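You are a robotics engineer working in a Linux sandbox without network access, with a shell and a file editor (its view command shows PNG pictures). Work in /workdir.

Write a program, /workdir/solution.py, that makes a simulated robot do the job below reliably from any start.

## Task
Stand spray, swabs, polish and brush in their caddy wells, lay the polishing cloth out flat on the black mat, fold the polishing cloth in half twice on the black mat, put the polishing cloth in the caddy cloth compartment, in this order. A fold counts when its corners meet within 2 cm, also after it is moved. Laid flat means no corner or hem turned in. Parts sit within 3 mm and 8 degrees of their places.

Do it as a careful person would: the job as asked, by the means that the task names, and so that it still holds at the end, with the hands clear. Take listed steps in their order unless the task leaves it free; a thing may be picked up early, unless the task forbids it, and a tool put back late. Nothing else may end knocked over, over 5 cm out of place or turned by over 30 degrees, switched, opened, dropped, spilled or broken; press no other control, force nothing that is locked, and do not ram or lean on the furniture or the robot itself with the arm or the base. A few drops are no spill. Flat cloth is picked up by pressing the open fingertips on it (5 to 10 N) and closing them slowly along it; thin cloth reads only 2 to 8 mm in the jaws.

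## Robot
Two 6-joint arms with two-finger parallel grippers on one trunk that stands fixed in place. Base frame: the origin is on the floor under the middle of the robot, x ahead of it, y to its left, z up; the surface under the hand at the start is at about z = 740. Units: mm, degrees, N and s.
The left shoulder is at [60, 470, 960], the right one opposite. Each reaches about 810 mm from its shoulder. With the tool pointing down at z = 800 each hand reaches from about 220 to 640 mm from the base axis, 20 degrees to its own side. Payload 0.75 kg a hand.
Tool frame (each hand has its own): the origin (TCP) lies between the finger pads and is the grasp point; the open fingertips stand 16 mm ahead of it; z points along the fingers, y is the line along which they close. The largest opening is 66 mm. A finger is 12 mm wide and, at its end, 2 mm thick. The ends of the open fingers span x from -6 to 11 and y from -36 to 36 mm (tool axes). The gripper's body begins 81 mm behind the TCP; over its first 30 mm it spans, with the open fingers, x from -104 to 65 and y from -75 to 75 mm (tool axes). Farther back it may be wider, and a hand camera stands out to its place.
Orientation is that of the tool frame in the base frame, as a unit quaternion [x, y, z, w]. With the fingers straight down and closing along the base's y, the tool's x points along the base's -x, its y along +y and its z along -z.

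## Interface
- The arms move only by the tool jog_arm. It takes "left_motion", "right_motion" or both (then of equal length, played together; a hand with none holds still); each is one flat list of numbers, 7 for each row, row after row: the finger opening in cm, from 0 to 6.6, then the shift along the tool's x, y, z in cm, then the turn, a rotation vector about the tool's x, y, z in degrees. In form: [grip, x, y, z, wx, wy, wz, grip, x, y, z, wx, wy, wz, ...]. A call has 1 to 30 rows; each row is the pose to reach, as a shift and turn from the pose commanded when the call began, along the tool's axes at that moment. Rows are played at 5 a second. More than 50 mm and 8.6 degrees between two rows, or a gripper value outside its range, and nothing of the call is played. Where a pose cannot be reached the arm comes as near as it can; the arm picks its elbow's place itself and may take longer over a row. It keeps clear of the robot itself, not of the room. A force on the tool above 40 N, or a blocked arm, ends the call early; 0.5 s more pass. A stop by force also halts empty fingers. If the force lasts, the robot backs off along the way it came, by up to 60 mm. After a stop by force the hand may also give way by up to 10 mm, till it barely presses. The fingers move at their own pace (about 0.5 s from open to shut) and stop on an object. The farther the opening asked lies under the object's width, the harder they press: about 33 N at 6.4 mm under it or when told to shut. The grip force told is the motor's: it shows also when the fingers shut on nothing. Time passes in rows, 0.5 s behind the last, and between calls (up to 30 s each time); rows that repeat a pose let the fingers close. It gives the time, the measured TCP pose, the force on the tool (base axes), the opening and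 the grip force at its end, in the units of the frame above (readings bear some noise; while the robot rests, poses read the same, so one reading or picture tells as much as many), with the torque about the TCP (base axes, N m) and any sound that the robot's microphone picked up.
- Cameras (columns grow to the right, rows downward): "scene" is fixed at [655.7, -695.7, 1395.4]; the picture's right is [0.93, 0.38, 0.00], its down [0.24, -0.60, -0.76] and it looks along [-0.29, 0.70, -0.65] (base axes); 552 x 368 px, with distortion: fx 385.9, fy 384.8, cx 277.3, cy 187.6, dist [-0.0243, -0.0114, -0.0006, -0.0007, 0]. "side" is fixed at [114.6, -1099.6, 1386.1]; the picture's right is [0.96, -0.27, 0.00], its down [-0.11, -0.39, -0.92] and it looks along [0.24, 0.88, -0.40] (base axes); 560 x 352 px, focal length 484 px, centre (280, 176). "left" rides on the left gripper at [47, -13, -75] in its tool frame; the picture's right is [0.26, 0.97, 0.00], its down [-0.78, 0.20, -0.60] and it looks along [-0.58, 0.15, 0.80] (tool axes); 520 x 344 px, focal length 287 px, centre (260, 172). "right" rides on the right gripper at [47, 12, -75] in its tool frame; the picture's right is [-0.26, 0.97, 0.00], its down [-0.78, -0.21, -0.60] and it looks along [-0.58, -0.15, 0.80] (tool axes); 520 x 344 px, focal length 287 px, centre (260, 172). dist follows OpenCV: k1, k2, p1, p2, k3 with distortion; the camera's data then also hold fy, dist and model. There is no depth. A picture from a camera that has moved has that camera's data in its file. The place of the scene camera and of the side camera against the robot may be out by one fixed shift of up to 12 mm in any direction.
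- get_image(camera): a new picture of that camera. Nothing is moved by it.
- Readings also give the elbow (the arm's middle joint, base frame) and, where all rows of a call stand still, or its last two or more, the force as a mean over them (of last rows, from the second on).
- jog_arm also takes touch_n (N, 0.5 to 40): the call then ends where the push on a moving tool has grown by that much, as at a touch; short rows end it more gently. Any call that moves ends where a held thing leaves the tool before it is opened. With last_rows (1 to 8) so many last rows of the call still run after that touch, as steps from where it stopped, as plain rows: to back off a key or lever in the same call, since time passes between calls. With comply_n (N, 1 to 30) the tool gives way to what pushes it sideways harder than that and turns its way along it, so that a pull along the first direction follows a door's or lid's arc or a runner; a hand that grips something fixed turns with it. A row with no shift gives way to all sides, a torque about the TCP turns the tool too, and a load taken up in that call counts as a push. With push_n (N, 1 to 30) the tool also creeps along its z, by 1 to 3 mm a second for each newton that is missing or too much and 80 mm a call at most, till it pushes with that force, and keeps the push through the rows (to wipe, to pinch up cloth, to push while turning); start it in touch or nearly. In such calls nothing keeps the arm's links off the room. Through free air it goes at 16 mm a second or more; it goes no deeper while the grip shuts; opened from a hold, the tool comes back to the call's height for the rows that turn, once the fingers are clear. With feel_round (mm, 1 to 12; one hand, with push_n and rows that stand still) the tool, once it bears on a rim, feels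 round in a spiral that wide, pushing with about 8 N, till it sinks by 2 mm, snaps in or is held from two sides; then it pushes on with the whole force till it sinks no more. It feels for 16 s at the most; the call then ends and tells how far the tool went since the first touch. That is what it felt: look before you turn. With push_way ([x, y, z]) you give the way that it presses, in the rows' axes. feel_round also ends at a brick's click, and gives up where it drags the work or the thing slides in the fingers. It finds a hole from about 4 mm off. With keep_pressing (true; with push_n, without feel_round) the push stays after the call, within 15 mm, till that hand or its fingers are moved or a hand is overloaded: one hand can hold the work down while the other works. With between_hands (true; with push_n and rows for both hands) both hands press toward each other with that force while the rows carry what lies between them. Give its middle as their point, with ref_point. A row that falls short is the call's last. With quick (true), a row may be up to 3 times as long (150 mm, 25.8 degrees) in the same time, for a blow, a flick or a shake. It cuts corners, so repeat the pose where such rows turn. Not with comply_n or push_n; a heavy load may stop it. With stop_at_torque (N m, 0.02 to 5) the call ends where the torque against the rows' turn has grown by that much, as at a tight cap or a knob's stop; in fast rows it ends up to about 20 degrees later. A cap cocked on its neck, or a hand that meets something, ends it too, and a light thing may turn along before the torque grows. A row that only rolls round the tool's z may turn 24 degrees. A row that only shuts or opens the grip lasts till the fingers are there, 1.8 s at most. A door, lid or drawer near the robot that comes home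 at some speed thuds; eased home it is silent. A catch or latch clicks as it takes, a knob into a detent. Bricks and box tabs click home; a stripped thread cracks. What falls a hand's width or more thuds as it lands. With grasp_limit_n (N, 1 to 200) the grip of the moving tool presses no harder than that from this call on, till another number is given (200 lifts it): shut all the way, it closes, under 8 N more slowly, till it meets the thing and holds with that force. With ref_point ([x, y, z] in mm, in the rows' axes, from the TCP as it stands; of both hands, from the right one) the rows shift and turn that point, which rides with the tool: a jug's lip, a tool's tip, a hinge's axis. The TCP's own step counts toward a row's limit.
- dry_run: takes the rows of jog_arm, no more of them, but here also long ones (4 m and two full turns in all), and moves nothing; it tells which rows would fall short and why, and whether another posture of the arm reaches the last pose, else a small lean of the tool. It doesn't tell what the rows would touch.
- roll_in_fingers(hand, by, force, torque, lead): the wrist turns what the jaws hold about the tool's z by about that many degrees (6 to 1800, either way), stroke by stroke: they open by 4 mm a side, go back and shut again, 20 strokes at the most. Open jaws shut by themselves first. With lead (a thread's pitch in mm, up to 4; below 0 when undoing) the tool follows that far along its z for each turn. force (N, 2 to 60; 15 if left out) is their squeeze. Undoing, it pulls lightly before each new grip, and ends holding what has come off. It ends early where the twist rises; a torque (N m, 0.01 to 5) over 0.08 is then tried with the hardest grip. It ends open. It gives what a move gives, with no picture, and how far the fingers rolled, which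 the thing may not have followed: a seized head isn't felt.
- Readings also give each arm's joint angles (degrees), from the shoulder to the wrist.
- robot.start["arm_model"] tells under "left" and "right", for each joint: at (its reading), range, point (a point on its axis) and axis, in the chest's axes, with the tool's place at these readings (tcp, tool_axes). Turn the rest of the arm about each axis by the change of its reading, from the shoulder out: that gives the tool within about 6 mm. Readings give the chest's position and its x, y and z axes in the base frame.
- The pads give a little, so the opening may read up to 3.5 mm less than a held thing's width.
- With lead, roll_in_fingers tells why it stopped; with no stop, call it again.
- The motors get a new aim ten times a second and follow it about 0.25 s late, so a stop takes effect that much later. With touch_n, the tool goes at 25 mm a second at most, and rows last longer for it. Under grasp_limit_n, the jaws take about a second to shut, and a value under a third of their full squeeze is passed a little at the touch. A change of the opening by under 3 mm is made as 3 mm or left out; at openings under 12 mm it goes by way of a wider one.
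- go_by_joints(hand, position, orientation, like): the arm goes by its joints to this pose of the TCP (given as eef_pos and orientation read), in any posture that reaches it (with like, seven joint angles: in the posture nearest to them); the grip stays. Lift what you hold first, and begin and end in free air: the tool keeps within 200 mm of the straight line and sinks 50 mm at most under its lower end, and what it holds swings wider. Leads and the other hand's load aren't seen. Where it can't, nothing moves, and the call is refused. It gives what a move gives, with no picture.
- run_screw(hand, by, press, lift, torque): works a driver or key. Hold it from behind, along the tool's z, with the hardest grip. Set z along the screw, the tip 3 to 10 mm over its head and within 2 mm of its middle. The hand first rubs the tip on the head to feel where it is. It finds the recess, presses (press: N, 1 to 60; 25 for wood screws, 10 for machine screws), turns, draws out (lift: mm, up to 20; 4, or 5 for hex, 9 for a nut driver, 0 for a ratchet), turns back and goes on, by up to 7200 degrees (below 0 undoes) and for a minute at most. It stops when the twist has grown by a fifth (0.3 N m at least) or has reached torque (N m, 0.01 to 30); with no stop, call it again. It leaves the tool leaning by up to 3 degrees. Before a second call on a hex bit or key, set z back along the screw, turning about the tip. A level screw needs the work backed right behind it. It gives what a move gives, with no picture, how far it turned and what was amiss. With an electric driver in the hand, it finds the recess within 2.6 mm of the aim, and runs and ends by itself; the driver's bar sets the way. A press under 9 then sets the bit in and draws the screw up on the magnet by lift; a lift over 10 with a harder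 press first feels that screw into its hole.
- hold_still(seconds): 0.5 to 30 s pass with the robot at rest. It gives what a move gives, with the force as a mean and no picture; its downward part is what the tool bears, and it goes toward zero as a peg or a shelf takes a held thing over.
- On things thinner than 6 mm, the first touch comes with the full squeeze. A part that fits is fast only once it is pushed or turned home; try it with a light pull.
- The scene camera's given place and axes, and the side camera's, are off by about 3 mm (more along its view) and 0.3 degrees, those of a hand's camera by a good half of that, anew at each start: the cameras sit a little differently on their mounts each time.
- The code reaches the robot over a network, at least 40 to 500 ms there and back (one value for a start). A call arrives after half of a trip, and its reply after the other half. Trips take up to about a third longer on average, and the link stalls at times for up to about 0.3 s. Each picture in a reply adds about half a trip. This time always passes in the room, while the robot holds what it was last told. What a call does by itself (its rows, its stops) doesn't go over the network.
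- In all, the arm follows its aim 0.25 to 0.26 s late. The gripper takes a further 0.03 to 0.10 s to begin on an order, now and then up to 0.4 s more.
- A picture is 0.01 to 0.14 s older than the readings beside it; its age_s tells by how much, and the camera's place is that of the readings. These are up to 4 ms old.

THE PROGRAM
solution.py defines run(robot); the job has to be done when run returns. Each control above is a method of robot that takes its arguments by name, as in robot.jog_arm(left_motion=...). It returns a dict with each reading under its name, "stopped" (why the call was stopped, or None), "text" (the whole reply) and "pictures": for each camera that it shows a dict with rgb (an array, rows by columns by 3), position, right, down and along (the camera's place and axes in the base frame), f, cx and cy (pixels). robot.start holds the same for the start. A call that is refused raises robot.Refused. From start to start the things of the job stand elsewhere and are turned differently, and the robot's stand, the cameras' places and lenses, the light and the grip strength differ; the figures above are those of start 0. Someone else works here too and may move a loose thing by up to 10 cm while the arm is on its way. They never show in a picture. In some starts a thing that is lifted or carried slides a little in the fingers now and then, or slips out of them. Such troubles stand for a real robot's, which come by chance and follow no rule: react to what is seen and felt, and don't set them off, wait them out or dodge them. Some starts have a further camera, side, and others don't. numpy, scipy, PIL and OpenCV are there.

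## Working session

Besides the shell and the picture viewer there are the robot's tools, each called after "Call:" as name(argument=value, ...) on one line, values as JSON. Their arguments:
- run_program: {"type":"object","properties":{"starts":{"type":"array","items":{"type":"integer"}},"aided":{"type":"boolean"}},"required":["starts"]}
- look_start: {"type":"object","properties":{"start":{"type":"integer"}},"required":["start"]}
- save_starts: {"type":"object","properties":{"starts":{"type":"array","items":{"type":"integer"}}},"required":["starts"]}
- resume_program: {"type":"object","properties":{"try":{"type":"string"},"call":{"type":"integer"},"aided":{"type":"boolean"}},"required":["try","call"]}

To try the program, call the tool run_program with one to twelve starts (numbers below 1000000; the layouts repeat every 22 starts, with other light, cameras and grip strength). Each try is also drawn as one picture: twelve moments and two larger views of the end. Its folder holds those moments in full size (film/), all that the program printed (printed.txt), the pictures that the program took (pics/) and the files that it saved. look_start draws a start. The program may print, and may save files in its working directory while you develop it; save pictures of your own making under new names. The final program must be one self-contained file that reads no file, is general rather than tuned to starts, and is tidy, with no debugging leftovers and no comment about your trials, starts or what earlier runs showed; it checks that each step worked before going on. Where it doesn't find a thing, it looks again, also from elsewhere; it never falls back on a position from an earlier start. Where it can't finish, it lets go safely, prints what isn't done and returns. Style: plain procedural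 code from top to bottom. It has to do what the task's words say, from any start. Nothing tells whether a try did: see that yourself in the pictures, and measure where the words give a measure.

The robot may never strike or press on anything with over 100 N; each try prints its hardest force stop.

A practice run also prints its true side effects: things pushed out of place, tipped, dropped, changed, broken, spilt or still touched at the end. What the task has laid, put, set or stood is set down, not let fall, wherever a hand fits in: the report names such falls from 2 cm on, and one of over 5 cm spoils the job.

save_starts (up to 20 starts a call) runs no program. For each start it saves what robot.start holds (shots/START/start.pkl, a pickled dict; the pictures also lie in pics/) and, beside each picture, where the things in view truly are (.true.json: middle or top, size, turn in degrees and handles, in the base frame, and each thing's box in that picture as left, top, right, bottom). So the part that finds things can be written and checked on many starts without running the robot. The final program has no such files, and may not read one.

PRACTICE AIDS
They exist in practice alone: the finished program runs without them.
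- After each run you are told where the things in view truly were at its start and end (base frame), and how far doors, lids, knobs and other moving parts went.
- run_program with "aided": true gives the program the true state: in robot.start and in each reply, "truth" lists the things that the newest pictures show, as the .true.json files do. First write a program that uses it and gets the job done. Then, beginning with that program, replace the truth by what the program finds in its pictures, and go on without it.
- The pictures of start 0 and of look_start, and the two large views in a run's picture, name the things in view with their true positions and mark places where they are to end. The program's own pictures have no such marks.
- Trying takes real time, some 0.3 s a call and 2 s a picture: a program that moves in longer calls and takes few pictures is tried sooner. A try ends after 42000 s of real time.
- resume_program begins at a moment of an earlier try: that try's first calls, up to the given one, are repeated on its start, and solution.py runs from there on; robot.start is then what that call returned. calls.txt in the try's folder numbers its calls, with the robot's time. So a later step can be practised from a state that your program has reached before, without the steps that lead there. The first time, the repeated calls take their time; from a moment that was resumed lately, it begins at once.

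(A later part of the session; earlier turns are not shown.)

View /workdir/view/a.png

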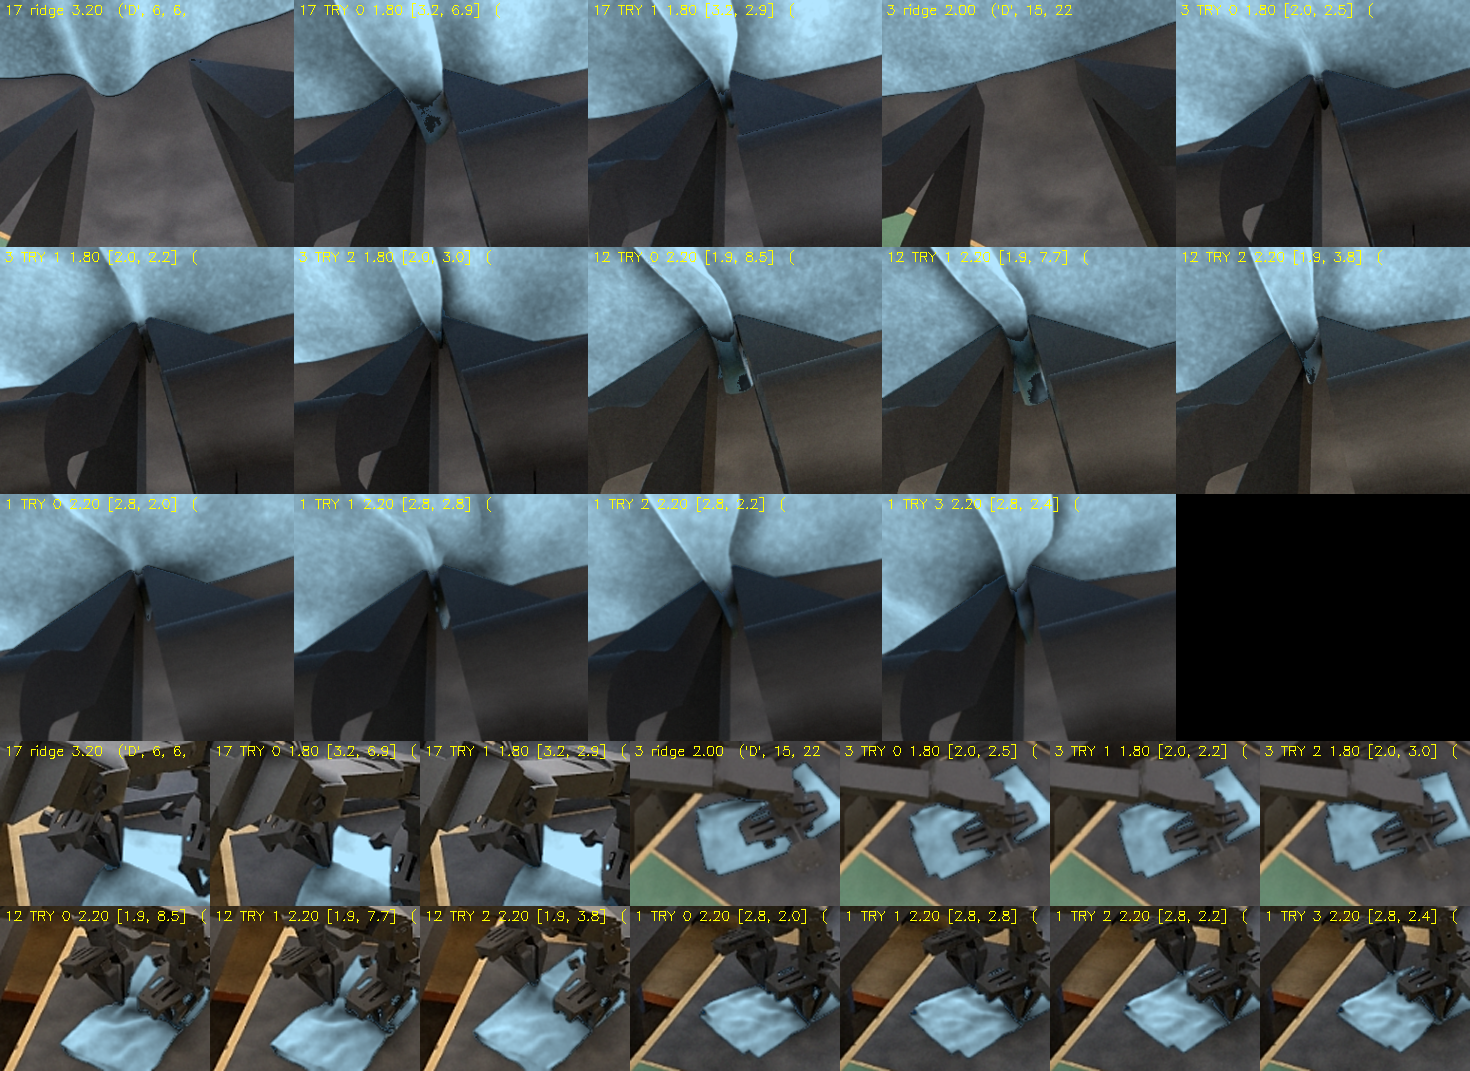

